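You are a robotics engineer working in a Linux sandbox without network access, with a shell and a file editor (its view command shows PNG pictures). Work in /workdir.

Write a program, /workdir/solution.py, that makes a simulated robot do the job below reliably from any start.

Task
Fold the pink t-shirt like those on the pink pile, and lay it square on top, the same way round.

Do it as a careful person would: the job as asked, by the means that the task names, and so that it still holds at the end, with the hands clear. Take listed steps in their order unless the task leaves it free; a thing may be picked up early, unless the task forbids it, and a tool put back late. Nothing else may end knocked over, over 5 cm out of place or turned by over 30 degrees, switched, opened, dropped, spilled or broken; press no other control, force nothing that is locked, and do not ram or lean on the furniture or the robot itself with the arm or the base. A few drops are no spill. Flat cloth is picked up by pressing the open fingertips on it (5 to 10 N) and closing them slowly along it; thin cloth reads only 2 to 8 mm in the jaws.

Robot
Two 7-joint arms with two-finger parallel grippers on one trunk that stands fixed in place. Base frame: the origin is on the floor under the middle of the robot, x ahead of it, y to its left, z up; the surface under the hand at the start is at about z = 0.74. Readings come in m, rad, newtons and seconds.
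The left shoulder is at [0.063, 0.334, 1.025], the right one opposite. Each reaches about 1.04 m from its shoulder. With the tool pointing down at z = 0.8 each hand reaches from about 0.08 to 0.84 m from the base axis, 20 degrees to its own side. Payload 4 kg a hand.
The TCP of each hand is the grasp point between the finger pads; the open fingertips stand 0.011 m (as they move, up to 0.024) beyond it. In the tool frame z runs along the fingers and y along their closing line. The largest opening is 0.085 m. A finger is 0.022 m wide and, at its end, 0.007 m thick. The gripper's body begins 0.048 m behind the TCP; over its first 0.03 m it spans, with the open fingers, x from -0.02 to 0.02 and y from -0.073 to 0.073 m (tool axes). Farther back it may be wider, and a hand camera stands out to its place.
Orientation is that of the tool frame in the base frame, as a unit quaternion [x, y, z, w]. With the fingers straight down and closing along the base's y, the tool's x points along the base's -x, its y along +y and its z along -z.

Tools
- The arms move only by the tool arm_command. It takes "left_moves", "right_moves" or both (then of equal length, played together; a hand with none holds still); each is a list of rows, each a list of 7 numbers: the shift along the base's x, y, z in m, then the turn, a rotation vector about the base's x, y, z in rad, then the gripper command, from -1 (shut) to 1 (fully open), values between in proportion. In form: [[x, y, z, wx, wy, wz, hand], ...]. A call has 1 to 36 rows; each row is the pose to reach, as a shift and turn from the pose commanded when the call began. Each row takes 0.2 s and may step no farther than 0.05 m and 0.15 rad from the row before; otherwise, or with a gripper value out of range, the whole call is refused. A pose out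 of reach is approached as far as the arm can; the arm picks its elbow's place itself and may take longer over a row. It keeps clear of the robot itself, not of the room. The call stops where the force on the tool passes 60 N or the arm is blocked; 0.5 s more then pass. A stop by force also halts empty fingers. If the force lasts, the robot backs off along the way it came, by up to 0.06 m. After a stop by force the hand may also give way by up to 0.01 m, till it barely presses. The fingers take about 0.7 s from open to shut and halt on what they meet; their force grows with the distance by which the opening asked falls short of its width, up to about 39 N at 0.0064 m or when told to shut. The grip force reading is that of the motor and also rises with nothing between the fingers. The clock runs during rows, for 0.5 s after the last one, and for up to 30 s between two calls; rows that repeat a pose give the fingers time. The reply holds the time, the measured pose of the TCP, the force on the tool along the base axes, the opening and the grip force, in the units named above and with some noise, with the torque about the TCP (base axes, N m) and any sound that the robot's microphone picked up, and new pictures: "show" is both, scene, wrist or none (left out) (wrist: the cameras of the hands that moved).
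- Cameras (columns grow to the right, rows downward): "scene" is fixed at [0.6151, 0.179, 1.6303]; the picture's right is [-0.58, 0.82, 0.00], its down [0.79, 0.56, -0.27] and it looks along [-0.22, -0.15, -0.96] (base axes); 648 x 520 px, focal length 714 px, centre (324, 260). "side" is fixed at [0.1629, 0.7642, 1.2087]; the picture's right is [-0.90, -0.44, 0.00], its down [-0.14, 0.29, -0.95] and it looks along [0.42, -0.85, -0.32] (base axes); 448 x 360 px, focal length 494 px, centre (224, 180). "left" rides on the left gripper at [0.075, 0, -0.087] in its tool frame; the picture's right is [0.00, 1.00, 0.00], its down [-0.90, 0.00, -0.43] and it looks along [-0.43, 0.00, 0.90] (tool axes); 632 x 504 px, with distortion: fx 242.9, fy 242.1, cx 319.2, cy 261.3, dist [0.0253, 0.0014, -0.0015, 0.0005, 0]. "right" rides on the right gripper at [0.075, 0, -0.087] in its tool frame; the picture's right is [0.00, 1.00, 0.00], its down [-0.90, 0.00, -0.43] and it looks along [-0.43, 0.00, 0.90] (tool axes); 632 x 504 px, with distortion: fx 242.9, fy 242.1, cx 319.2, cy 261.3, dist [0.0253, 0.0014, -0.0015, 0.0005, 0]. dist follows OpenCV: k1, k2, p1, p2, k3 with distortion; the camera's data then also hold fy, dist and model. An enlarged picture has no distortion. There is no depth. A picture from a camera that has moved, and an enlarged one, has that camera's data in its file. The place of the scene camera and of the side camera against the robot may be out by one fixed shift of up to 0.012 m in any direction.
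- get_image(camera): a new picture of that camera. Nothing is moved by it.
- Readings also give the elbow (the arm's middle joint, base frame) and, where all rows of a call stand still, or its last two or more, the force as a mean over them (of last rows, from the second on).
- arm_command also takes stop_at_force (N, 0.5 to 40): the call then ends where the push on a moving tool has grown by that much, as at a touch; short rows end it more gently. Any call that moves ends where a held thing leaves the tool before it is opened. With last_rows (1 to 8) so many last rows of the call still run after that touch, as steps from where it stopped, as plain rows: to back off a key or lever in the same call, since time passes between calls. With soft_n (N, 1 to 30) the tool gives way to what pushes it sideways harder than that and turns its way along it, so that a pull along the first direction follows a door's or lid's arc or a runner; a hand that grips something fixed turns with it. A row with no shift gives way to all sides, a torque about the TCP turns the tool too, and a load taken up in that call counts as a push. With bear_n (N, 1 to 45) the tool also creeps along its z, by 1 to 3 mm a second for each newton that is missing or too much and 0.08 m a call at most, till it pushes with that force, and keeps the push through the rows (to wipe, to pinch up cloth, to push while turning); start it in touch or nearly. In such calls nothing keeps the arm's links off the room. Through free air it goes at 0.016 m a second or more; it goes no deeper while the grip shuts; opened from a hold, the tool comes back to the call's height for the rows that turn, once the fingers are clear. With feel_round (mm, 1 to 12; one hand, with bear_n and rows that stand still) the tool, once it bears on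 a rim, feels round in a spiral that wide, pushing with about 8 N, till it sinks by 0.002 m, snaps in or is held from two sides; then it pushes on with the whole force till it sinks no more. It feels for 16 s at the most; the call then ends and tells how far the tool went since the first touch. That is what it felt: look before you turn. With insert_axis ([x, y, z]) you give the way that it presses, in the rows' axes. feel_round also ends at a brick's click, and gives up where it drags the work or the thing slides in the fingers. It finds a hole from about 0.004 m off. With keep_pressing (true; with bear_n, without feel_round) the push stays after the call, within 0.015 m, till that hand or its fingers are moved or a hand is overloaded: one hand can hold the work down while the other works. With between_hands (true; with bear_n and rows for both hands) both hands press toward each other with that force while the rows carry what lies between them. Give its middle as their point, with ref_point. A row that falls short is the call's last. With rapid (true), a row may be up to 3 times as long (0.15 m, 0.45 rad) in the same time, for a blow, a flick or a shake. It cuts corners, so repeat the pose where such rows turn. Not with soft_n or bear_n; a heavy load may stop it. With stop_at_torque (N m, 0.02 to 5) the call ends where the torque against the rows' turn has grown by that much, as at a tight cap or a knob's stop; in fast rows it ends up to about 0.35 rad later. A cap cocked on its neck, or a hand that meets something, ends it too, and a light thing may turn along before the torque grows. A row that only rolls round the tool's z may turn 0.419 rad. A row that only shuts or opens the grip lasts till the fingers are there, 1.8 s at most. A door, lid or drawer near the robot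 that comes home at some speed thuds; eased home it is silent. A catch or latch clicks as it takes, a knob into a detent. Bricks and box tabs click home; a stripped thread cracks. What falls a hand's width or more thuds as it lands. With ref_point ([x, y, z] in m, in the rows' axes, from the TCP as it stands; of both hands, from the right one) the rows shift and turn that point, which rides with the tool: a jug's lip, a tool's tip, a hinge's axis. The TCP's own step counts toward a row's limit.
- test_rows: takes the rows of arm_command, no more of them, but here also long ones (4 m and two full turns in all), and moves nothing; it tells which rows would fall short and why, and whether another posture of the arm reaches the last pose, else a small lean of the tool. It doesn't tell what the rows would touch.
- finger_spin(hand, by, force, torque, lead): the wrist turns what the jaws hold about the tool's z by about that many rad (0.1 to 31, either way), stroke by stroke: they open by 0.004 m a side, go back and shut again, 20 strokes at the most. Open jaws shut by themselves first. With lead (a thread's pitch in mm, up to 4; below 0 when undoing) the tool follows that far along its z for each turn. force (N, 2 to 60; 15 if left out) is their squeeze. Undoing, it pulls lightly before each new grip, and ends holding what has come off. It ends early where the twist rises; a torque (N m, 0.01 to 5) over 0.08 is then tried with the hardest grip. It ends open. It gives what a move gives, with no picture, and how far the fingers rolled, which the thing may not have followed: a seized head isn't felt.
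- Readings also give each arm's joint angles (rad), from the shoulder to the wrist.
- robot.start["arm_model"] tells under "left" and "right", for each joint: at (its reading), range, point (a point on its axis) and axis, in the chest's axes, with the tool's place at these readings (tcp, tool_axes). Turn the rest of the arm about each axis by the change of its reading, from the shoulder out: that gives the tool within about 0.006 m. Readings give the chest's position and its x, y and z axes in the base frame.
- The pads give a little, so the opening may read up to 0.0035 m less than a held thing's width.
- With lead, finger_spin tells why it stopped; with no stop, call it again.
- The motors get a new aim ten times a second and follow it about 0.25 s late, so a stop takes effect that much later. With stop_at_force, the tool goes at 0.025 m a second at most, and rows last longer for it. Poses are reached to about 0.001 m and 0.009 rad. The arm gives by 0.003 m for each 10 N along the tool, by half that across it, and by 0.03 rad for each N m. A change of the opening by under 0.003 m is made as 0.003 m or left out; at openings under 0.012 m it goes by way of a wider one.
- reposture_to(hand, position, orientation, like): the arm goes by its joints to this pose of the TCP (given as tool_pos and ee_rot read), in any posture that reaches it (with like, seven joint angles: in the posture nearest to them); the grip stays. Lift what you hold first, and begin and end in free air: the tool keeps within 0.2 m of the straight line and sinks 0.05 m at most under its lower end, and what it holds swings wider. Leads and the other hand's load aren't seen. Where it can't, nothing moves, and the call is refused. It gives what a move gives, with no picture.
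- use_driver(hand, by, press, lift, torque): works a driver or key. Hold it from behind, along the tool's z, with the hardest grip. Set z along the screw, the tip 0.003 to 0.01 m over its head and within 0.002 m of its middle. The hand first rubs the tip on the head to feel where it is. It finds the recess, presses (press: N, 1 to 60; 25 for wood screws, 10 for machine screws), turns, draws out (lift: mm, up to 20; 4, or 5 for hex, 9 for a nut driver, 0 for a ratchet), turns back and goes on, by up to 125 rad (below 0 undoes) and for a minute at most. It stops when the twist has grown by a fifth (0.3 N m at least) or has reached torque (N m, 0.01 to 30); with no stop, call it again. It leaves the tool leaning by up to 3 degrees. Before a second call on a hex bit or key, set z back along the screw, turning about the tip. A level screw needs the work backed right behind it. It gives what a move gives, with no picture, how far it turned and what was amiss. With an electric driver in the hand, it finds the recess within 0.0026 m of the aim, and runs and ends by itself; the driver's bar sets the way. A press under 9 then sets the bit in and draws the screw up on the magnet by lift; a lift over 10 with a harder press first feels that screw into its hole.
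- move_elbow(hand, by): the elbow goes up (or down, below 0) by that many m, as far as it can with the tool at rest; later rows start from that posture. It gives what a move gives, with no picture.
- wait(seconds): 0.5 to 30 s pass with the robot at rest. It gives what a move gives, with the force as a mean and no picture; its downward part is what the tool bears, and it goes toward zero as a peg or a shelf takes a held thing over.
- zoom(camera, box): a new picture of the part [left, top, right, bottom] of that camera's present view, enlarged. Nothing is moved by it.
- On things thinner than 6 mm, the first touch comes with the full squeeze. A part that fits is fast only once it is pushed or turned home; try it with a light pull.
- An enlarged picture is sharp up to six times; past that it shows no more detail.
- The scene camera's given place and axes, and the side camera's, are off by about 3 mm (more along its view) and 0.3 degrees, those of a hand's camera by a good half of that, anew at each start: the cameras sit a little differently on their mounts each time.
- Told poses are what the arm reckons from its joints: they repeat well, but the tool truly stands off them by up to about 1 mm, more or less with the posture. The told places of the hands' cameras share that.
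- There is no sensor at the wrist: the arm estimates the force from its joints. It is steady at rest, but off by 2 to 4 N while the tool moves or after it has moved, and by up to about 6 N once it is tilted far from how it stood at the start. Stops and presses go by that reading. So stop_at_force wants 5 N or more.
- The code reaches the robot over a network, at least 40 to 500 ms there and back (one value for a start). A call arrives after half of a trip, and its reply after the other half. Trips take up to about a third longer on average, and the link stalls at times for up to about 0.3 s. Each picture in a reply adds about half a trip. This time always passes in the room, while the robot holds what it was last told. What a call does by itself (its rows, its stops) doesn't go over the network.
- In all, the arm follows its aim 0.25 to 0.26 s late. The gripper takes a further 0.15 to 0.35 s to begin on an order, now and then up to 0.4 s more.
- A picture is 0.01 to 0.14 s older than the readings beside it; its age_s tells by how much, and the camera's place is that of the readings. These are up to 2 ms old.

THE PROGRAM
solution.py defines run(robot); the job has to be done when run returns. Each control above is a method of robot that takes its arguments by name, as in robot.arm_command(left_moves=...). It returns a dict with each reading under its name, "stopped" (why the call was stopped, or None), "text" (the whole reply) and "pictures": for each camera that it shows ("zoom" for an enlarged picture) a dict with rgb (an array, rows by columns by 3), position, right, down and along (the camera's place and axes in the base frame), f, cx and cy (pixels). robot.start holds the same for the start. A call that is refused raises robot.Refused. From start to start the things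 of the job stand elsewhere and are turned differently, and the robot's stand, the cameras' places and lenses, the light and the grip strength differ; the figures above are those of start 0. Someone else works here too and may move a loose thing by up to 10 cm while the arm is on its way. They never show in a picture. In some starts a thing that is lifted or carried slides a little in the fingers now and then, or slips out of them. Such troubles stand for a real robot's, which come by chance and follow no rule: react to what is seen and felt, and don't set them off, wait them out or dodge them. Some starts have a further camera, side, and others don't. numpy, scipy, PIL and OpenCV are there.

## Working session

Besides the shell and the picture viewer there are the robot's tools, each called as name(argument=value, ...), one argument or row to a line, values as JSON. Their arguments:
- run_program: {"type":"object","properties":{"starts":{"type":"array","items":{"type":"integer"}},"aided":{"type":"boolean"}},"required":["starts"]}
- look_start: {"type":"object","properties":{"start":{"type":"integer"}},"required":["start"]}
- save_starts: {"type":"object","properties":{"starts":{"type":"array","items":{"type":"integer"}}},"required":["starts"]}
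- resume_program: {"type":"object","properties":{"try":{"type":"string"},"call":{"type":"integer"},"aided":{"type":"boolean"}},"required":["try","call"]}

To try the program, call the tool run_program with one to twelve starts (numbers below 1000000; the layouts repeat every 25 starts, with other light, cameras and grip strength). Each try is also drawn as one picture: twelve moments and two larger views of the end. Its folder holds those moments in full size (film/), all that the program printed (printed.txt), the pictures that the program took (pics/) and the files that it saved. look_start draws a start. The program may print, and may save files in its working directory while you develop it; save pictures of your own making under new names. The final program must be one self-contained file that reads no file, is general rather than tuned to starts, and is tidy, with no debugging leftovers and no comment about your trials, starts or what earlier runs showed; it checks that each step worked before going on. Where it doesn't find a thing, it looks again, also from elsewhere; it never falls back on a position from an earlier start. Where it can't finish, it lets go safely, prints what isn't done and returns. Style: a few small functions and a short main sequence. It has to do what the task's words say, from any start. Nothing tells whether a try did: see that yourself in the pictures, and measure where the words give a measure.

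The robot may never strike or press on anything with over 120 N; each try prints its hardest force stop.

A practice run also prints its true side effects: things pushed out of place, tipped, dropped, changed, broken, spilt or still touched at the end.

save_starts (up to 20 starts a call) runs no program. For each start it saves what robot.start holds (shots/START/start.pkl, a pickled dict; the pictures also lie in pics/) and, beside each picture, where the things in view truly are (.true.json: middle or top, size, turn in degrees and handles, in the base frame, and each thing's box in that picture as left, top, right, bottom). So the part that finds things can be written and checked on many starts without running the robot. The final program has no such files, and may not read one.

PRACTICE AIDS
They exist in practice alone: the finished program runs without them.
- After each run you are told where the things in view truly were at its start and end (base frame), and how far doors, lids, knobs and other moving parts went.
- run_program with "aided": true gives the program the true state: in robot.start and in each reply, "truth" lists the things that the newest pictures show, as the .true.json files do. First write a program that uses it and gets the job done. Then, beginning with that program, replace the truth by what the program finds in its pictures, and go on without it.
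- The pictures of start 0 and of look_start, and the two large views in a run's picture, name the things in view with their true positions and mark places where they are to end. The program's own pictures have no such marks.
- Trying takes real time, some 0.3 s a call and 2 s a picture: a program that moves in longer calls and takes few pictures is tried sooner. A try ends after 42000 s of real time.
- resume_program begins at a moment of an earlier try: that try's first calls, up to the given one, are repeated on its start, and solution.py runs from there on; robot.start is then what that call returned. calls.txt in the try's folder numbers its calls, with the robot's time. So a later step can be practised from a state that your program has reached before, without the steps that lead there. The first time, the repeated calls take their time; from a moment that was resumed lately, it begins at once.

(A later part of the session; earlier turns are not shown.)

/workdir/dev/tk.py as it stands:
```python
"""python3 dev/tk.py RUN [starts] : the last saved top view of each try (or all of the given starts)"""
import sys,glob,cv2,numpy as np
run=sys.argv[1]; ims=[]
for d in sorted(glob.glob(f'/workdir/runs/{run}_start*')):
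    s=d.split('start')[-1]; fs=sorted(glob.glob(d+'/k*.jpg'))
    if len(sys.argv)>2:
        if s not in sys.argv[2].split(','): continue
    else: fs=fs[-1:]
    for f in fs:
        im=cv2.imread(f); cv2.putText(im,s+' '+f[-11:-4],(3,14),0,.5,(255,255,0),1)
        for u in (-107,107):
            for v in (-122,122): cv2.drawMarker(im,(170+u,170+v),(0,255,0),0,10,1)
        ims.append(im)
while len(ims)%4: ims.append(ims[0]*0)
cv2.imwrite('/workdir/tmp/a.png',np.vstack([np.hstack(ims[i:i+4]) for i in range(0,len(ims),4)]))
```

run_program(
  starts=[0,1,2,3,5,7,8,11,12,13,14,21],
  aided=true,
)

```text
start 0: the program ran to its end; ended at 343 s after 149 calls; force stops 0; side effects: none; picture: runs/021_start0/film.png
truly, at the start (base frame, m): pink t-shirt middle [0.614, 0.156, 0.766], its own corners (two of the hem, then the upper outer ends) [[0.564, 0.162, 0.742], [0.624, 0.145, 0.767], [0.502, 0.214, 0.742], [0.61, 0.068, 0.741]], the middle of its top edge [0.661, 0.273, 0.743], 20% lying open; folded pink t-shirt middle [0.54, -0.286, 0.771], turned -95.0 degrees
truly, at the end (base frame, m): pink t-shirt middle [0.537, -0.291, 0.795], its own corners (two of the hem, then the upper outer ends) [[0.666, -0.223, 0.782], [0.629, -0.388, 0.792], [0.592, -0.274, 0.793], [0.556, -0.35, 0.803]], the middle of its top edge [0.651, -0.303, 0.79], 27% lying open
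Setback: the t-shirt slipped or caught on the way
The t-shirt lies folded on the pile.

start 1: the program ran to its end; ended at 528 s after 236 calls; force stops 0; side effects: none; picture: runs/021_start1/film.png
truly, at the start (base frame, m): pink t-shirt middle [0.459, -0.018, 0.766], its own corners (two of the hem, then the upper outer ends) [[0.419, 0.011, 0.742], [0.463, -0.033, 0.767], [0.389, 0.087, 0.742], [0.413, -0.093, 0.741]], the middle of its top edge [0.556, 0.062, 0.743], 20% lying open; folded pink t-shirt middle [0.43, -0.408, 0.771], turned -69.0 degrees; folded pink t-shirt middle [0.439, -0.397, 0.75], turned -72.0 degrees
truly, at the end (base frame, m): pink t-shirt middle [0.425, -0.412, 0.794], its own corners (two of the hem, then the upper outer ends) [[0.518, -0.32, 0.787], [0.564, -0.437, 0.792], [0.442, -0.363, 0.793], [0.483, -0.422, 0.792]], the middle of its top edge [0.528, -0.364, 0.785], 26% lying open; folded pink t-shirt middle [0.427, -0.408, 0.771], turned -69.0 degrees; folded pink t-shirt middle [0.436, -0.398, 0.75], turned -71.0 degrees
Setback: the t-shirt slipped or caught on the way
The t-shirt lies folded on the pile.

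start 2: the program ran to its end; ended at 766 s after 327 calls; force stops 0; side effects: none; picture: runs/021_start2/film.png
truly, at the start (base frame, m): pink t-shirt middle [0.589, 0.007, 0.766], its own corners (two of the hem, then the upper outer ends) [[0.542, 0.022, 0.742], [0.597, -0.005, 0.767], [0.489, 0.083, 0.742], [0.571, -0.079, 0.741]], the middle of its top edge [0.655, 0.115, 0.743], 20% lying open; folded pink t-shirt middle [0.613, -0.384, 0.771], turned -69.0 degrees; folded pink t-shirt middle [0.621, -0.372, 0.75], turned -72.0 degrees
truly, at the end (base frame, m): pink t-shirt middle [0.603, -0.397, 0.794], its own corners (two of the hem, then the upper outer ends) [[0.7, -0.273, 0.811], [0.726, -0.446, 0.79], [0.641, -0.352, 0.787], [0.665, -0.419, 0.798]], the middle of its top edge [0.704, -0.356, 0.787], 27% lying open; folded pink t-shirt middle [0.605, -0.38, 0.771], turned -67.0 degrees
Setback: the t-shirt slipped or caught on the way
Setback: the collar is not in the middle
The t-shirt lies folded on the pile.

start 3: the program ran to its end; ended at 406 s after 185 calls; force stops 0; side effects: none; picture: runs/021_start3/film.png
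truly, at the start (base frame, m): pink t-shirt middle [0.362, -0.131, 0.766], its own corners (two of the hem, then the upper outer ends) [[0.314, -0.12, 0.742], [0.372, -0.143, 0.767], [0.256, -0.063, 0.742], [0.351, -0.218, 0.741]], the middle of its top edge [0.419, -0.019, 0.743], 20% lying open; folded pink t-shirt middle [0.437, -0.472, 0.771], turned -91.0 degrees; folded pink t-shirt middle [0.446, -0.469, 0.75], turned -94.0 degrees
truly, at the end (base frame, m): pink t-shirt middle [0.431, -0.475, 0.795], its own corners (two of the hem, then the upper outer ends) [[0.563, -0.442, 0.785], [0.556, -0.534, 0.791], [0.463, -0.428, 0.791], [0.476, -0.514, 0.799]], the middle of its top edge [0.541, -0.479, 0.794], 26% lying open; folded pink t-shirt middle [0.437, -0.472, 0.771], turned -91.0 degrees; folded pink t-shirt middle [0.446, -0.469, 0.75], turned -94.0 degrees
Setback: the t-shirt slipped or caught on the way
The t-shirt lies folded on the pile.

start 5: the program ran to its end; ended at 569 s after 240 calls; force stops 0; side effects: none; picture: runs/021_start5/film.png
truly, at the start (base frame, m): pink t-shirt middle [0.615, -0.017, 0.766], its own corners (two of the hem, then the upper outer ends) [[0.572, 0.008, 0.742], [0.62, -0.031, 0.767], [0.535, 0.081, 0.742], [0.577, -0.096, 0.741]], the middle of its top edge [0.704, 0.072, 0.743], 20% lying open; folded pink t-shirt middle [0.653, -0.251, 0.771], turned -102.0 degrees; folded pink t-shirt middle [0.663, -0.254, 0.75], turned -105.0 degrees
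truly, at the end (base frame, m): pink t-shirt middle [0.649, -0.241, 0.798], its own corners (two of the hem, then the upper outer ends) [[0.755, -0.235, 0.788], [0.735, -0.285, 0.795], [0.689, -0.216, 0.8], [0.663, -0.256, 0.799]], the middle of its top edge [0.768, -0.27, 0.782], 25% lying open
Setback: the t-shirt slipped or caught on the way
The t-shirt lies folded on the pile.

start 7: the program ran to its end; ended at 643 s after 249 calls; force stops 0; side effects: none; picture: runs/021_start7/film.png
truly, at the start (base frame, m): pink t-shirt middle [0.409, 0.217, 0.766], its own corners (two of the hem, then the upper outer ends) [[0.364, 0.24, 0.742], [0.415, 0.203, 0.767], [0.323, 0.309, 0.742], [0.376, 0.135, 0.741]], the middle of its top edge [0.492, 0.311, 0.743], 20% lying open; folded pink t-shirt middle [0.453, -0.207, 0.771], turned -106.0 degrees; folded pink t-shirt middle [0.463, -0.207, 0.75], turned -108.0 degrees
truly, at the end (base frame, m): pink t-shirt middle [0.44, -0.207, 0.797], its own corners (two of the hem, then the upper outer ends) [[0.577, -0.185, 0.783], [0.522, -0.297, 0.788], [0.505, -0.179, 0.795], [0.448, -0.261, 0.794]], the middle of its top edge [0.558, -0.221, 0.786], 25% lying open
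Setback: the t-shirt slipped or caught on the way
The t-shirt lies folded on the pile.

start 8: the program ran to its end; ended at 970 s after 352 calls; force stops 0; side effects: none; picture: runs/021_start8/film.png
truly, at the start (base frame, m): pink t-shirt middle [0.595, 0.001, 0.766], its own corners (two of the hem, then the upper outer ends) [[0.561, 0.037, 0.742], [0.596, -0.014, 0.767], [0.546, 0.116, 0.742], [0.537, -0.065, 0.741]], the middle of its top edge [0.706, 0.061, 0.743], 20% lying open; folded pink t-shirt middle [0.635, -0.353, 0.771], turned -97.0 degrees; folded pink t-shirt middle [0.644, -0.357, 0.75], turned -100.0 degrees
truly, at the end (base frame, m): pink t-shirt middle [0.629, -0.347, 0.794], its own corners (two of the hem, then the upper outer ends) [[0.772, -0.304, 0.791], [0.755, -0.425, 0.795], [0.669, -0.314, 0.792], [0.636, -0.362, 0.791]], the middle of its top edge [0.735, -0.37, 0.788], 28% lying open
Setback: the t-shirt slipped or caught on the way
The t-shirt lies folded on the pile.

start 11: the program ran to its end; ended at 1111 s after 475 calls; force stops 0; side effects: none; picture: runs/021_start11/film.png
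truly, at the start (base frame, m): pink t-shirt middle [0.39, 0.095, 0.766], its own corners (two of the hem, then the upper outer ends) [[0.357, 0.133, 0.742], [0.39, 0.08, 0.767], [0.346, 0.213, 0.742], [0.328, 0.032, 0.741]], the middle of its top edge [0.503, 0.151, 0.743], 20% lying open; folded pink t-shirt middle [0.499, -0.194, 0.771], turned -102.0 degrees; folded pink t-shirt middle [0.508, -0.197, 0.75], turned -104.0 degrees
truly, at the end (base frame, m): pink t-shirt middle [0.49, -0.189, 0.794], its own corners (two of the hem, then the upper outer ends) [[0.622, -0.167, 0.791], [0.609, -0.276, 0.795], [0.532, -0.138, 0.791], [0.51, -0.26, 0.796]], the middle of its top edge [0.596, -0.216, 0.792], 25% lying open
Setback: the t-shirt would not lie flat
Setback: the t-shirt slipped or caught on the way
The t-shirt lies folded on the pile.

start 12: the program ran to its end; ended at 672 s after 249 calls; force stops 0; side effects: none; picture: runs/021_start12/film.png
truly, at the start (base frame, m): pink t-shirt middle [0.5, 0.079, 0.766], its own corners (two of the hem, then the upper outer ends) [[0.462, 0.11, 0.742], [0.503, 0.064, 0.767], [0.437, 0.188, 0.742], [0.45, 0.006, 0.741]], the middle of its top edge [0.602, 0.153, 0.743], 20% lying open; folded pink t-shirt middle [0.539, -0.204, 0.771], turned -118.0 degrees; folded pink t-shirt middle [0.549, -0.2, 0.75], turned -120.0 degrees
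truly, at the end (base frame, m): pink t-shirt middle [0.522, -0.2, 0.796], its own corners (two of the hem, then the upper outer ends) [[0.644, -0.227, 0.786], [0.587, -0.279, 0.799], [0.575, -0.168, 0.791], [0.518, -0.271, 0.797]], the middle of its top edge [0.625, -0.256, 0.788], 25% lying open
Setback: the t-shirt sticks out over the pile
The t-shirt lies folded on the pile.

start 13: the program ran to its end; ended at 1204 s after 490 calls; force stops 0; side effects: none; picture: runs/021_start13/film.png
truly, at the start (base frame, m): pink t-shirt middle [0.498, 0.027, 0.766], its own corners (two of the hem, then the upper outer ends) [[0.457, 0.054, 0.742], [0.503, 0.012, 0.767], [0.423, 0.127, 0.742], [0.457, -0.051, 0.741]], the middle of its top edge [0.591, 0.112, 0.743], 20% lying open; folded pink t-shirt middle [0.534, -0.262, 0.771], turned -99.0 degrees; folded pink t-shirt middle [0.543, -0.266, 0.75], turned -101.0 degrees
truly, at the end (base frame, m): pink t-shirt middle [0.519, -0.253, 0.796], its own corners (two of the hem, then the upper outer ends) [[0.653, -0.221, 0.782], [0.601, -0.31, 0.803], [0.562, -0.207, 0.795], [0.544, -0.32, 0.81]], the middle of its top edge [0.637, -0.26, 0.784], 26% lying open
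Setback: the collar is not in the middle
Setback: the t-shirt would not lie flat
The t-shirt lies folded on the pile.

start 14: the program ran to its end; ended at 1218 s after 510 calls; force stops 0; side effects: none; picture: runs/021_start14/film.png
truly, at the start (base frame, m): pink t-shirt middle [0.564, 0.124, 0.766], its own corners (two of the hem, then the upper outer ends) [[0.517, 0.139, 0.742], [0.572, 0.112, 0.767], [0.464, 0.201, 0.742], [0.545, 0.038, 0.741]], the middle of its top edge [0.631, 0.231, 0.743], 20% lying open; folded pink t-shirt middle [0.579, -0.215, 0.771], turned -107.0 degrees; folded pink t-shirt middle [0.589, -0.215, 0.75], turned -110.0 degrees
truly, at the end (base frame, m): pink t-shirt middle [0.58, -0.204, 0.796], its own corners (two of the hem, then the upper outer ends) [[0.707, -0.203, 0.783], [0.636, -0.273, 0.809], [0.637, -0.216, 0.796], [0.621, -0.266, 0.81]], the middle of its top edge [0.693, -0.235, 0.784], 26% lying open
Setback: a corner of the t-shirt is not where it belongs
Setback: the fingers closed on nothing
Setback: the t-shirt would not lie flat
The t-shirt lies folded on the pile.

start 21: the program ran to its end; ended at 625 s after 267 calls; force stops 0; side effects: none; picture: runs/021_start21/film.png
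truly, at the start (base frame, m): pink t-shirt middle [0.435, -0.467, 0.766], its own corners (two of the hem, then the upper outer ends) [[0.39, -0.447, 0.742], [0.442, -0.481, 0.767], [0.345, -0.379, 0.742], [0.406, -0.55, 0.741]], the middle of its top edge [0.514, -0.369, 0.743], 20% lying open; folded pink t-shirt middle [0.4, -0.796, 0.771], turned -81.0 degrees; folded pink t-shirt middle [0.412, -0.784, 0.75], turned -84.0 degrees
truly, at the end (base frame, m): pink t-shirt middle [0.393, -0.811, 0.795], its own corners (two of the hem, then the upper outer ends) [[0.496, -0.706, 0.785], [0.505, -0.829, 0.794], [0.424, -0.76, 0.789], [0.438, -0.83, 0.795]], the middle of its top edge [0.504, -0.766, 0.784], 27% lying open; thermometer box middle [0.37, 0.71, 0.749], turned 4.0 degrees; folded pink t-shirt middle [0.402, -0.804, 0.771], turned -75.0 degrees; folded pink t-shirt middle [0.411, -0.8, 0.75], turned -77.0 degrees; white mailer right inner wall middle [0.342, 0.846, 0.741], turned to 0.0 degrees (shut 90.0, open 0.0)
truly, parts that move: white mailer right inner wall turns from 90 (shut) to 0 (open) degrees: 0 at the start, 0 to 0 on the way, 0 at the end; white mailer right wall top turns from 90 (shut) to 0 (open) degrees: 0 at the start, 0 to 0 on the way, 0 at the end
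Setback: the t-shirt slipped or caught on the way
The t-shirt lies folded on the pile.
```

```bash
cd /workdir; ls runs/021_start11 runs/021_start11/pics | head -20; cd dev && python3 tk.py 021; cd ..; for s in runs/021_*; do echo $s; grep -E "^(check|tuck|setback|again|state|returned|fetch|grip|FAULT)" $s/log.txt | cut -c1-110; done
```

```text
runs/021_start11:
calls.txt
film
film.png
k01_pile.jpg
k02_top.jpg
k03_top.jpg
log.txt
pics
printed.txt
solution.py

runs/021_start11/pics:
000_left.json
000_left.png
000_right.json
000_right.png
000_scene.json
000_scene.png
000_side.json
runs/021_start0
FAULT early
state [0.614, -0.031, -2.399] 0.011 0.036 0.0 False
FAULT slip trail ('left',)
setback the t-shirt slipped or caught on the way
state [0.664, 0.172, 2.307] 0.011 0.026 0.0 False
state [0.547, 0.237, 0.907] 0.009 0.11 0.0 False
state [0.626, -0.047, -0.781] 0.004 0.119 0.073 False
state [0.83, 0.134, 0.012] 0.006 0.168 0.927 False
grip 0.005 0.005 [0.293, -0.001, -0.01] [0.283, 0.39, 0.102]
check [-0.108, -0.121] [0.119, 0.121] [0.015, 0.126] 0.048 [-0.106, 0.057] 0.008
runs/021_start1
FAULT early
state [0.587, -0.002, -0.534] 0.011 0.036 0.0 False
state [0.629, 0.183, 0.673] 0.005 0.109 0.024 False
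FAULT slip hang_and_lay ('right',)
setback the t-shirt slipped or caught on the way
state [0.692, -0.035, 0.263] 0.01 0.04 0.0 False
state [0.685, -0.125, -0.658] 0.009 0.133 0.11 False
state [0.65, 0.176, 0.605] 0.008 0.117 0.0 True
state [0.388, 0.292, 1.362] 0.009 0.072 0.207 False
state [0.405, 0.198, 1.285] 0.01 0.087 0.0 False
state [0.631, -0.105, -0.725] 0.005 0.114 0.0 False
state [0.751, 0.01, -0.04] 0.006 0.172 1.0 False
grip 0.005 0.005 [0.257, 0.687, 0.179] [0.254, 0.302, 0.079]
check [-0.117, -0.124] [0.112, 0.118] [-0.007, 0.126] 0.048 [-0.115, 0.063] 0.012
tuck [-0.115, 0.063]
check [-0.11, -0.125] [0.112, 0.118] [-0.007, 0.126] 0.048 [0.111, 0.079] 0.01
tuck [0.111, 0.079]
check [-0.111, -0.124] [0.107, 0.118] [-0.009, 0.126] 0.047 [0.105, 0.091] 0.007
runs/021_start11
state [0.516, 0.082, -0.775] 0.011 0.035 0.0 False
state [0.643, 0.388, 0.774] 0.003 0.114 0.207 False
state [0.713, 0.201, -0.084] 0.006 0.16 0.0 False
state [0.712, 0.211, -0.037] 0.005 0.164 0.439 False
state [0.726, 0.22, -0.001] 0.005 0.167 0.549 False
state [0.722, 0.211, -0.05] 0.005 0.166 0.451 False
state [0.72, 0.213, -0.007] 0.005 0.165 0.512 False
state [0.718, 0.209, -0.035] 0.005 0.165 0.0 False
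state [0.72, 0.218, -0.022] 0.005 0.165 0.439 False
state [0.717, 0.214, -0.027] 0.005 0.165 0.293 False
setback the t-shirt would not lie flat
state [0.743, 0.214, -0.033] 0.004 0.17 0.976 False
state [0.605, 0.286, 0.418] 0.006 0.1 0.0 False
state [0.703, 0.229, 0.035] 0.006 0.16 0.0 False
state [0.748, 0.227, 0.028] 0.005 0.177 0.963 False
again ('right', 0.0)
grip 0.006 0.006 [0.224, 0.001, -0.01] [0.222, 0.496, 0.114]
FAULT slip carry ('left', 'right')
setback the t-shirt slipped or caught on the way
state [0.707, 0.071, -0.255] 0.009 0.051 0.0 False
state [0.592, 0.167, -0.421] 0.009 0.089 0.0 True
state [0.604, 0.082, -0.769] 0.005 0.108 0.0 False
state [0.739, 0.215, 0.03] 0.006 0.168 1.0 False
grip 0.006 0.006 [0.079, -0.294, -0.03] [0.074, 0.106, 0.006]
check [-0.104, -0.122] [0.113, 0.128] [0.008, 0.118] 0.047 [0.111, 0.066] 0.014
tuck [0.111, 0.066]
check [-0.112, -0.128] [0.101, 0.128] [-0.003, 0.115] 0.046 [-0.11, 0.06] 0.01
runs/021_start12
state [0.398, -0.079, -2.966] 0.011 0.036 0.0 False
state [0.627, 0.416, 0.756] 0.005 0.101 0.085 False
state [0.764, 0.183, -0.062] 0.006 0.174 1.0 False
FAULT late
grip 0.006 0.006 [0.276, -0.288, -0.085] [0.277, 0.11, 0.038]
check [-0.09, -0.121] [0.161, 0.145] [-0.008, 0.117] 0.057 [-0.088, 0.058] 0.008
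setback the t-shirt sticks out over the pile
again ('right', 0.0)
state [0.736, 0.352, 0.642] 0.01 0.06 0.0 False
state [0.337, 0.025, -1.784] 0.01 0.104 0.427 False
state [0.591, 0.089, -0.856] 0.005 0.113 0.085 False
state [0.752, 0.228, 0.065] 0.006 0.174 1.0 False
grip 0.007 0.006 [0.097, -0.3, -0.033] [0.102, 0.002, 0.0]
check [-0.1, -0.131] [0.11, 0.115] [0.017, 0.116] 0.047 [0.108, 0.053] 0.01
runs/021_start13
state [0.622, 0.048, -0.497] 0.011 0.036 0.0 False
state [0.627, 0.317, 0.737] 0.005 0.107 0.098 False
state [0.803, 0.125, -0.062] 0.006 0.175 1.0 False
FAULT late
grip 0.006 0.006 [0.082, -0.198, -0.02] [0.078, 0.212, 0.02]
check [-0.119, -0.171] [0.095, 0.1] [0.041, 0.104] 0.05 [0.093, 0.046] 0.013
setback the collar is not in the middle
again ('right', 0.0)
state [0.446, 0.095, -3.031] 0.009 0.064 0.0 True
state [0.6, 0.193, 0.323] 0.01 0.081 0.0 False
state [0.365, 0.346, 1.49] 0.01 0.079 0.183 False
state [0.451, 0.259, 0.941] 0.009 0.073 0.0 False
again ('right', 0.0)
state [0.533, 0.196, 0.396] 0.009 0.07 0.0 False
state [0.354, -0.068, -1.41] 0.01 0.068 0.0 False
state [0.399, -0.08, -1.613] 0.008 0.11 0.061 True
state [0.408, -0.083, -1.446] 0.01 0.095 0.488 False
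state [0.582, -0.032, -0.908] 0.006 0.1 0.0 True
state [0.583, 0.113, -0.269] 0.01 0.07 0.0 True
setback the t-shirt would not lie flat
state [0.406, -0.054, -0.619] 0.01 0.048 0.0 False
state [0.415, 0.322, 1.228] 0.01 0.072 0.0 True
state [0.392, 0.366, 1.186] 0.009 0.069 0.0 True
state [0.639, 0.308, 0.803] 0.004 0.112 0.183 False
state [0.798, 0.153, -0.048] 0.006 0.171 0.866 False
grip 0.006 0.007 [0.014, -0.297, -0.01] [0.008, 0.11, 0.002]
check [-0.114, -0.128] [0.098, 0.122] [-0.017, 0.127] 0.047 [-0.112, 0.07] 0.007
runs/021_start14
state [0.531, -0.063, -2.579] 0.011 0.036 0.0 False
FAULT heap
again ('left', 0.0)
state [0.591, 0.125, -0.501] 0.006 0.096 0.0 False
state [0.593, 0.053, -1.154] 0.009 0.159 0.0 False
setback a corner of the t-shirt is not where it belongs
state [0.545, 0.08, -2.553] 0.009 0.119 0.0 False
state [0.629, 0.048, -0.797] 0.004 0.116 0.159 False
state [0.791, 0.197, -0.007] 0.005 0.17 1.0 False
FAULT packet
again ('left', 0.0)
again ('left', 0.0)
again ('left', 0.0)
again ('left', 0.0)
setback the fingers closed on nothing
state [0.621, 0.084, -2.112] 0.011 0.037 0.0 False
state [0.296, 0.079, -2.057] 0.009 0.07 0.0 True
state [0.522, 0.238, 0.197] 0.009 0.078 0.0 True
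state [0.44, -0.017, -1.238] 0.007 0.082 0.0 True
state [0.552, 0.359, 0.644] 0.009 0.078 0.0 True
state [0.621, 0.06, -0.778] 0.004 0.106 0.085 True
state [0.607, 0.372, 0.909] 0.009 0.101 0.146 False
state [0.633, 0.057, -0.839] 0.004 0.12 0.146 True
state [0.433, 0.367, 2.121] 0.009 0.132 0.0 True
state [0.634, 0.38, 0.8] 0.005 0.114 0.159 True
setback the t-shirt would not lie flat
state [0.613, 0.387, 0.669] 0.006 0.117 0.073 False
state [0.616, 0.387, 0.684] 0.005 0.116 0.11 False
state [0.788, 0.204, 0.001] 0.006 0.169 0.683 False
grip 0.006 0.006 [0.298, -0.283, -0.087] [0.295, 0.012, 0.004]
check [-0.115, -0.123] [0.097, 0.123] [-0.014, 0.133] 0.048 [-0.114, 0.052] 0.004
runs/021_start2
state [0.561, -0.178, -2.558] 0.011 0.036 0.0 False
state [0.651, 0.206, 0.771] 0.004 0.111 0.183 False
state [0.848, 0.072, -0.057] 0.005 0.173 1.0 False
FAULT slip fold ('left',)
setback the t-shirt slipped or caught on the way
state [0.643, -0.139, -1.104] 0.009 0.064 0.0 False
state [0.647, 0.184, 0.631] 0.006 0.112 0.0 True
state [0.638, 0.212, 0.666] 0.005 0.114 0.085 False
state [0.838, 0.082, -0.052] 0.005 0.172 0.805 False
again ('left', 0.0) ('right', 0.0)
grip 0.006 0.01 [0.325, 0.76, 0.258] [0.469, 0.454, 0.231]
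check [-0.096, -0.141] [0.126, 0.117] [0.036, 0.095] 0.049 [0.125, 0.03] 0.012
setback the collar is not in the middle
state [0.72, -0.029, 0.197] 0.009 0.064 0.0 True
state [0.448, 0.286, 1.188] 0.009 0.092 0.159 True
state [0.644, -0.101, -0.818] 0.005 0.128 0.134 False
state [0.831, 0.074, -0.024] 0.005 0.169 0.841 False
grip 0.005 0.005 [0.307, 0.876, 0.274] [0.753, 0.367, 0.343]
check [-0.098, -0.139] [0.129, 0.116] [0.02, 0.112] 0.048 [0.127, 0.049] 0.016
tuck [0.127, 0.049]
check [-0.106, -0.137] [0.112, 0.113] [0.009, 0.112] 0.047 [-0.105, 0.061] 0.008
runs/021_start21
state [0.236, -0.431, 2.298] 0.011 0.037 0.0 False
state [0.629, -0.036, 0.781] 0.003 0.112 0.146 False
state [0.706, -0.066, 0.172] 0.005 0.171 0.707 False
grip 0.006 0.006 [0.055, 0.4, 0.023] [0.052, 0.002, 0.008]
FAULT slip carry ('right',)
setback the t-shirt slipped or caught on the way
returned [0.003, 0.015]
returned [0.001, 0.009]
state [0.679, -0.277, -0.228] 0.01 0.045 0.0 False
state [0.652, -0.097, 0.846] 0.01 0.063 0.0 False
state [0.608, -0.022, 0.744] 0.007 0.111 0.122 False
state [0.711, -0.083, 0.121] 0.005 0.173 1.0 False
grip 0.007 0.006 [-0.125, 0.405, -0.047] [-0.118, 0.004, 0.008]
check [-0.111, -0.126] [0.105, 0.118] [-0.016, 0.123] 0.047 [-0.11, 0.052] 0.008
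returned [-0.007, -0.003]
runs/021_start3
state [0.347, -0.318, -2.49] 0.011 0.036 0.0 False
state [0.632, 0.186, 0.708] 0.004 0.107 0.0 False
state [0.755, -0.007, -0.034] 0.006 0.177 0.988 False
FAULT slip fold ('left', 'right')
setback the t-shirt slipped or caught on the way
state [0.724, -0.067, -1.019] 0.01 0.059 0.0 False
state [0.58, -0.003, -0.539] 0.007 0.089 0.0 False
state [0.747, 0.004, 0.047] 0.007 0.172 1.0 False
grip 0.007 0.006 [0.133, 0.404, 0.057] [0.126, 0.097, 0.014]
check [-0.1, -0.123] [0.107, 0.122] [-0.006, 0.12] 0.047 [0.106, 0.07] 0.008
runs/021_start5
state [0.42, 0.038, 2.199] 0.011 0.033 0.0 False
state [0.655, 0.338, 0.796] 0.004 0.113 0.159 False
state [0.839, 0.153, -0.073] 0.005 0.168 0.902 False
FAULT slip swing_round ('right',)
setback the t-shirt slipped or caught on the way
state [0.61, 0.339, 0.954] 0.01 0.043 0.0 True
again ('right', 0.0)
state [0.56, 0.423, 0.827] 0.009 0.079 0.024 False
state [0.682, 0.084, -0.596] 0.009 0.124 0.0 False
state [0.653, 0.335, 0.699] 0.005 0.115 0.134 False
state [0.852, 0.165, -0.076] 0.005 0.173 1.0 False
grip 0.006 0.006 [-0.0, 0.004, -0.008] [-0.004, 0.507, -0.007]
check [-0.109, -0.125] [0.097, 0.123] [-0.001, 0.135] 0.046 [-0.107, 0.062] 0.006
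runs/021_start7
state [0.535, 0.251, -0.399] 0.011 0.036 0.0 False
state [0.638, 0.374, 0.768] 0.004 0.113 0.159 False
state [0.757, 0.166, -0.055] 0.006 0.174 1.0 False
grip 0.006 0.007 [-0.002, -0.299, -0.004] [0.0, 0.1, 0.004]
FAULT slip carry ('left',)
setback the t-shirt slipped or caught on the way
state [0.491, 0.409, 3.016] 0.011 0.031 0.0 True
state [0.327, 0.293, 1.857] 0.01 0.052 0.0 False
state [0.583, 0.315, 0.379] 0.006 0.099 0.0 True
state [0.633, 0.378, 0.691] 0.006 0.12 0.122 False
state [0.753, 0.165, -0.096] 0.005 0.175 1.0 False
grip 0.006 0.004 [-0.119, -0.192, 0.015] [-0.119, 0.199, -0.026]
check [-0.103, -0.129] [0.111, 0.119] [-0.012, 0.118] 0.046 [0.109, 0.044] 0.008
runs/021_start8
state [0.718, -0.009, -0.724] 0.011 0.035 0.0 False
state [0.698, 0.245, 0.81] 0.004 0.112 0.122 False
state [0.875, 0.048, -0.057] 0.006 0.169 1.0 False
grip 0.004 0.006 [-0.0, 0.198, -0.006] [-0.002, 0.607, -0.009]
FAULT slip carry ('left', 'right')
setback the t-shirt slipped or caught on the way
state [0.791, -0.591, -2.707] 0.011 0.019 0.0 False
fetch [0.799, -0.467] -2.027
state [0.569, 0.311, 0.998] 0.008 0.091 0.134 False
state [0.636, -0.099, -0.871] 0.005 0.1 0.049 True
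state [0.605, -0.062, -0.567] 0.01 0.059 0.0 True
state [0.691, -0.094, -0.764] 0.005 0.116 0.134 True
state [0.5, -0.077, -2.178] 0.009 0.136 0.0 True
state [0.692, 0.217, 0.788] 0.005 0.121 0.22 True
state [0.696, 0.24, 0.762] 0.005 0.124 0.207 False
state [0.892, 0.053, -0.067] 0.005 0.177 1.0 False
grip 0.005 0.006 [-0.002, 0.303, -0.004] [-0.0, 0.601, 0.004]
check [-0.12, -0.119] [0.103, 0.13] [0.003, 0.118] 0.05 [-0.118, 0.083] 0.012
tuck [-0.118, 0.083]
check [-0.113, -0.121] [0.103, 0.129] [0.005, 0.116] 0.049 [-0.111, 0.103] 0.007
```

View /workdir/tmp/a.png

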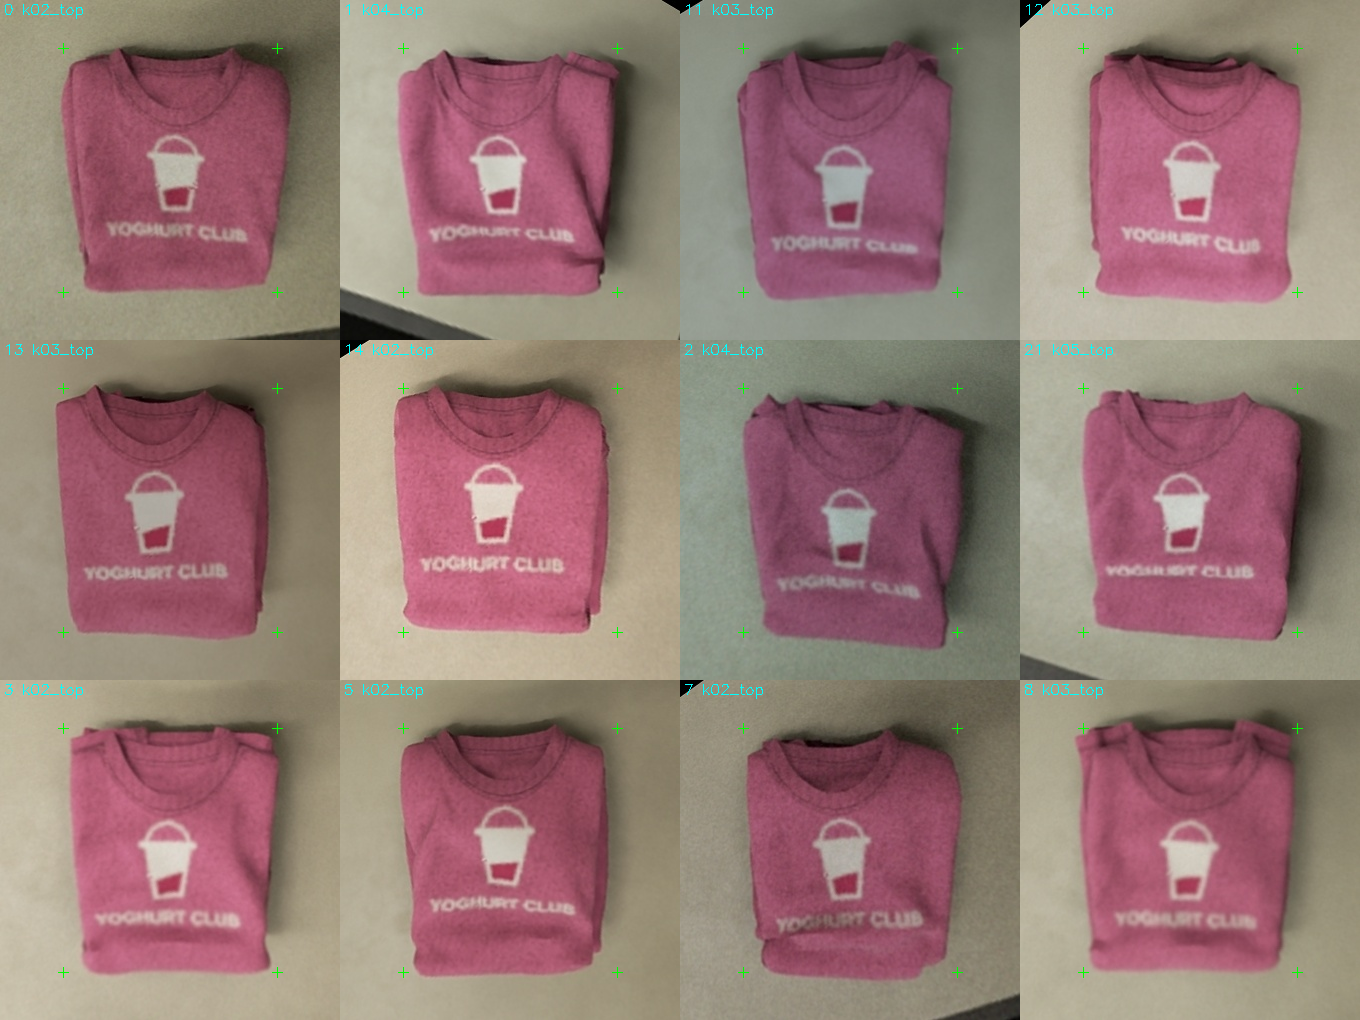

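```bash
cd /workdir; grep -E "^(pile|plan|hem|state|shoulder)|truth \[\[" runs/021_start11/log.txt | head -40 | cut -c1-190; cat dev/st.py; cat dev/trans.py; cd dev; python3 st.py 021 11 0:12; for s in ../runs/021_*; do echo $s $(grep -o "real=[0-9]*" $s/log.txt | tail -1); done
```

```text
   truth [[0.357, 0.133, 0.742], [0.39, 0.08, 0.767], [0.346, 0.213, 0.742], [0.328, 0.032, 0.741]] [0.503, 0.151, 0.743] 0.2 0.82 [[0.269, -0.002, 0.756], [0.469, 0.044, 0.762], [0.521, 0.1
pile [0.501, -0.196, -0.227, 0.768] table [0.186, -0.598] [0.976, 0.698]
state [0.516, 0.082, -0.775] 0.011 0.035 0.0 False
   truth [[0.782, 0.108, 0.742], [0.648, 0.254, 0.753], [0.576, 0.593, 0.87], [0.699, 0.173, 0.741]] [0.634, 0.409, 0.742] 0.28 0.885 [[0.576, 0.593, 0.87], [0.755, 0.107, 0.753], [0.787, 0.
   truth [[0.394, -0.028, 0.743], [0.536, 0.143, 0.761], [0.367, 0.484, 0.744], [0.733, 0.115, 0.742]] [0.63, 0.38, 0.742] 0.64 0.775 [[0.367, 0.484, 0.744], [0.35, 0.0, 0.747], [0.733, 0.10
state [0.643, 0.388, 0.774] 0.003 0.114 0.207 False
plan 0.6629999876022339 [0.748, 0.22, 0.0] ('left', 'right')
shoulder hang [-0.189, -0.09] turn -0.774
   truth [[0.41, 0.06, 0.742], [0.451, 0.382, 0.741], [0.765, 0.478, 0.746], [0.744, -0.035, 0.741]] [0.843, 0.222, 0.742] 0.91 0.772 [[0.383, 0.093, 0.742], [0.737, -0.044, 0.742], [0.765, 
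hem [[0.131, -0.331], [-0.159, -0.289]]
   truth [[0.262, 0.055, 0.744], [0.316, 0.38, 0.741], [0.619, 0.471, 0.747], [0.583, -0.048, 0.742]] [0.695, 0.206, 0.742] 0.88 0.77 [[0.262, 0.055, 0.744], [0.575, -0.056, 0.743], [0.619, 
state [0.713, 0.201, -0.084] 0.006 0.16 0.0 False
plan 0.43299999833106995 [0.748, 0.22, 0.0] ('left', 'right')
shoulder hang [-0.189, -0.09] turn 0.082
   truth [[0.435, 0.039, 0.742], [0.45, 0.372, 0.742], [0.768, 0.478, 0.749], [0.775, -0.033, 0.742]] [0.857, 0.222, 0.742] 0.91 0.769 [[0.42, 0.051, 0.76], [0.768, -0.042, 0.742], [0.768, 0
hem [[0.149, -0.313], [-0.149, -0.295]]
   truth [[0.267, 0.036, 0.744], [0.3, 0.37, 0.751], [0.603, 0.477, 0.749], [0.604, -0.041, 0.743]] [0.695, 0.216, 0.742] 0.9 0.768 [[0.254, 0.05, 0.76], [0.596, -0.05, 0.742], [0.603, 0.477
state [0.712, 0.211, -0.037] 0.005 0.164 0.439 False
plan 0.43299999833106995 [0.748, 0.22, 0.0] ('left', 'right')
shoulder hang [-0.189, -0.09] turn 0.039
   truth [[0.431, 0.034, 0.742], [0.431, 0.362, 0.742], [0.768, 0.479, 0.749], [0.779, -0.029, 0.743]] [0.858, 0.223, 0.742] 0.95 0.768 [[0.409, 0.059, 0.742], [0.774, -0.039, 0.742], [0.768
hem [[0.157, -0.311], [-0.147, -0.301]]
   truth [[0.28, 0.031, 0.747], [0.297, 0.35, 0.741], [0.607, 0.481, 0.75], [0.622, -0.039, 0.745]] [0.707, 0.222, 0.742] 0.92 0.77 [[0.289, 0.385, 0.752], [0.28, 0.031, 0.747], [0.614, -0.0
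state [0.726, 0.22, -0.001] 0.005 0.167 0.549 False
plan 0.43299999833106995 [0.748, 0.22, 0.0] ('left', 'right')
shoulder hang [-0.189, -0.09] turn -0.01
   truth [[0.431, 0.037, 0.742], [0.428, 0.359, 0.742], [0.767, 0.48, 0.749], [0.77, -0.037, 0.744]] [0.858, 0.224, 0.742] 0.93 0.762 [[0.424, 0.391, 0.745], [0.414, 0.05, 0.756], [0.77, -0.
hem [[0.151, -0.317], [-0.149, -0.303]]
   truth [[0.275, 0.037, 0.744], [0.294, 0.356, 0.742], [0.615, 0.478, 0.75], [0.602, -0.047, 0.745]] [0.703, 0.214, 0.742] 0.91 0.765 [[0.275, 0.037, 0.744], [0.602, -0.047, 0.745], [0.615,
state [0.722, 0.211, -0.05] 0.005 0.166 0.451 False
plan 0.43299999833106995 [0.748, 0.22, 0.0] ('left', 'right')
shoulder hang [-0.189, -0.09] turn 0.048
   truth [[0.439, 0.025, 0.742], [0.442, 0.358, 0.742], [0.759, 0.478, 0.75], [0.776, -0.04, 0.743]] [0.858, 0.221, 0.742] 0.92 0.768 [[0.423, 0.378, 0.755], [0.432, 0.033, 0.742], [0.776, -
hem [[0.163, -0.305], [-0.141, -0.305]]
   truth [[0.285, 0.026, 0.742], [0.294, 0.355, 0.751], [0.602, 0.475, 0.75], [0.613, -0.049, 0.745]] [0.701, 0.215, 0.742] 0.91 0.767 [[0.278, 0.033, 0.742], [0.604, -0.057, 0.743], [0.602,
state [0.72, 0.213, -0.007] 0.005 0.165 0.512 False
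plan 0.43299999833106995 [0.748, 0.22, 0.0] ('left', 'right')
shoulder hang [-0.189, -0.09] turn 0.003
   truth [[0.443, 0.038, 0.742], [0.45, 0.366, 0.743], [0.771, 0.481, 0.749], [0.779, -0.038, 0.746]] [0.863, 0.222, 0.742] 0.94 0.766 [[0.425, 0.057, 0.756], [0.771, -0.047, 0.744], [0.777,
hem [[0.149, -0.305], [-0.149, -0.297]]
"""python3 dev/st.py RUN starts [from] : the look before each 'state' line, with the fitted outline and truth"""
from lays import *
run=sys.argv[1]; starts=[int(s) for s in sys.argv[2].split(',')]; a,b=[int(x) for x in sys.argv[3].split(':')] if len(sys.argv)>3 else (0,99)
ims=[]; half=.36; n=260 if len(sys.argv)<5 else int(sys.argv[4])
for s,d in dirs(run,starts):
    L=open(d+'/log.txt').read(); G=groups(d); F=[f for g in G for f in g]; redo=max(0,L.find('forced redo'))
    for j,m in list(enumerate(x for x in re.finditer(r'^state (\[.*?\]) (\S+) (\S+) (\S+) (\S+)',L,re.M) if x.start()>redo))[a:b]:
        k=len(re.findall(r"get_image \{'camera': '(?:left|right)'",L[:m.start()])); pile=np.array(eval(re.findall(r'^pile (\[[^]]*\])',L[:m.start()],re.M)[-1]))
        g=[g for g in G if F.index(g[0])<k][-1]; pics=[loadpic(f) for f in g]; v=View(pics,.745,pile); mk=largest(v.cloth)
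        c=(cells_of(mk).min(axis=0)+cells_of(mk).max(axis=0))/2; im=stitched(pics,c,half,n)
        px=lambda P:np.round((np.array([c[1]+half,c[0]+half])-np.asarray(P)[...,1::-1])*n/2/half).astype(np.int32)
        if float(m.group(2))<=.008: cv2.polylines(im,[px(placed(np.array(eval(m.group(1))),both_halves(PATTERN[:8])))],False,(0,255,0),1)
        t=re.findall(r'truth (\[\[.*?\]\]) (\[.*?\])',L[:m.start()])
        if t:
            for q,p in enumerate([*eval(t[-1][0]),eval(t[-1][1])]): cv2.putText(im,'0123N'[q],tuple(map(int,px(p)+(-4,4))),0,.45,(255,255,0),1)
        label(im,f'{s}.{j} {m.group(2)} {m.group(5)[0]}'); ims.append(im)
cv2.imwrite('/workdir/tmp/a.png',mont(ims,1560//n))
from lays import *
import collections
C=collections.defaultdict(list)
for run in sys.argv[1:]:
  for s,d in dirs(run,None):
    L=open(d+'/log.txt').read()
    for j,m in enumerate(re.finditer(r'^gap (\S+)',L,re.M)):
        rest=L[m.end():]; st=re.search(r'^state (\[.*?\]) (\S+) (\S+) (\S+) (\S+)',rest,re.M)
        if not st or 'setback' in rest[:st.start()].replace('setback the t-shirt would not',''): continue
        t=re.findall(r'truth (\[\[.*?\]\]) (\[.*?\])',rest[:st.start()]); h=re.findall(r'rows=1 \| l:(\[.*?\]).*\| r:(\[.*?\])',rest[:st.start()])
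        if not t or not h: continue
        own=np.array([*eval(t[0][0]),eval(t[0][1])])[:,:2]
        who=[]
        for p in h[0]:
            dd=np.linalg.norm(own-eval(p)[:2],axis=1); who.append('0123N'[np.argmin(dd)] if dd.min()<.09 else '?')
        ok=float(st.group(2))<=.0075 and float(st.group(3))>.078
        C[''.join(who)].append((('F' if st.group(5)=='True' else 'B') if ok else '-')+('' if j==0 else "'"))
for k,v in sorted(C.items()): print(k,' '.join(v))
../runs/021_start0 real=4428
../runs/021_start1 real=6917
../runs/021_start11 real=11680
../runs/021_start12 real=7854
../runs/021_start13 real=12961
../runs/021_start14 real=12615
../runs/021_start2 real=8963
../runs/021_start21 real=7921
../runs/021_start3 real=5232
../runs/021_start5 real=7401
../runs/021_start7 real=8208
../runs/021_start8 real=10764
```

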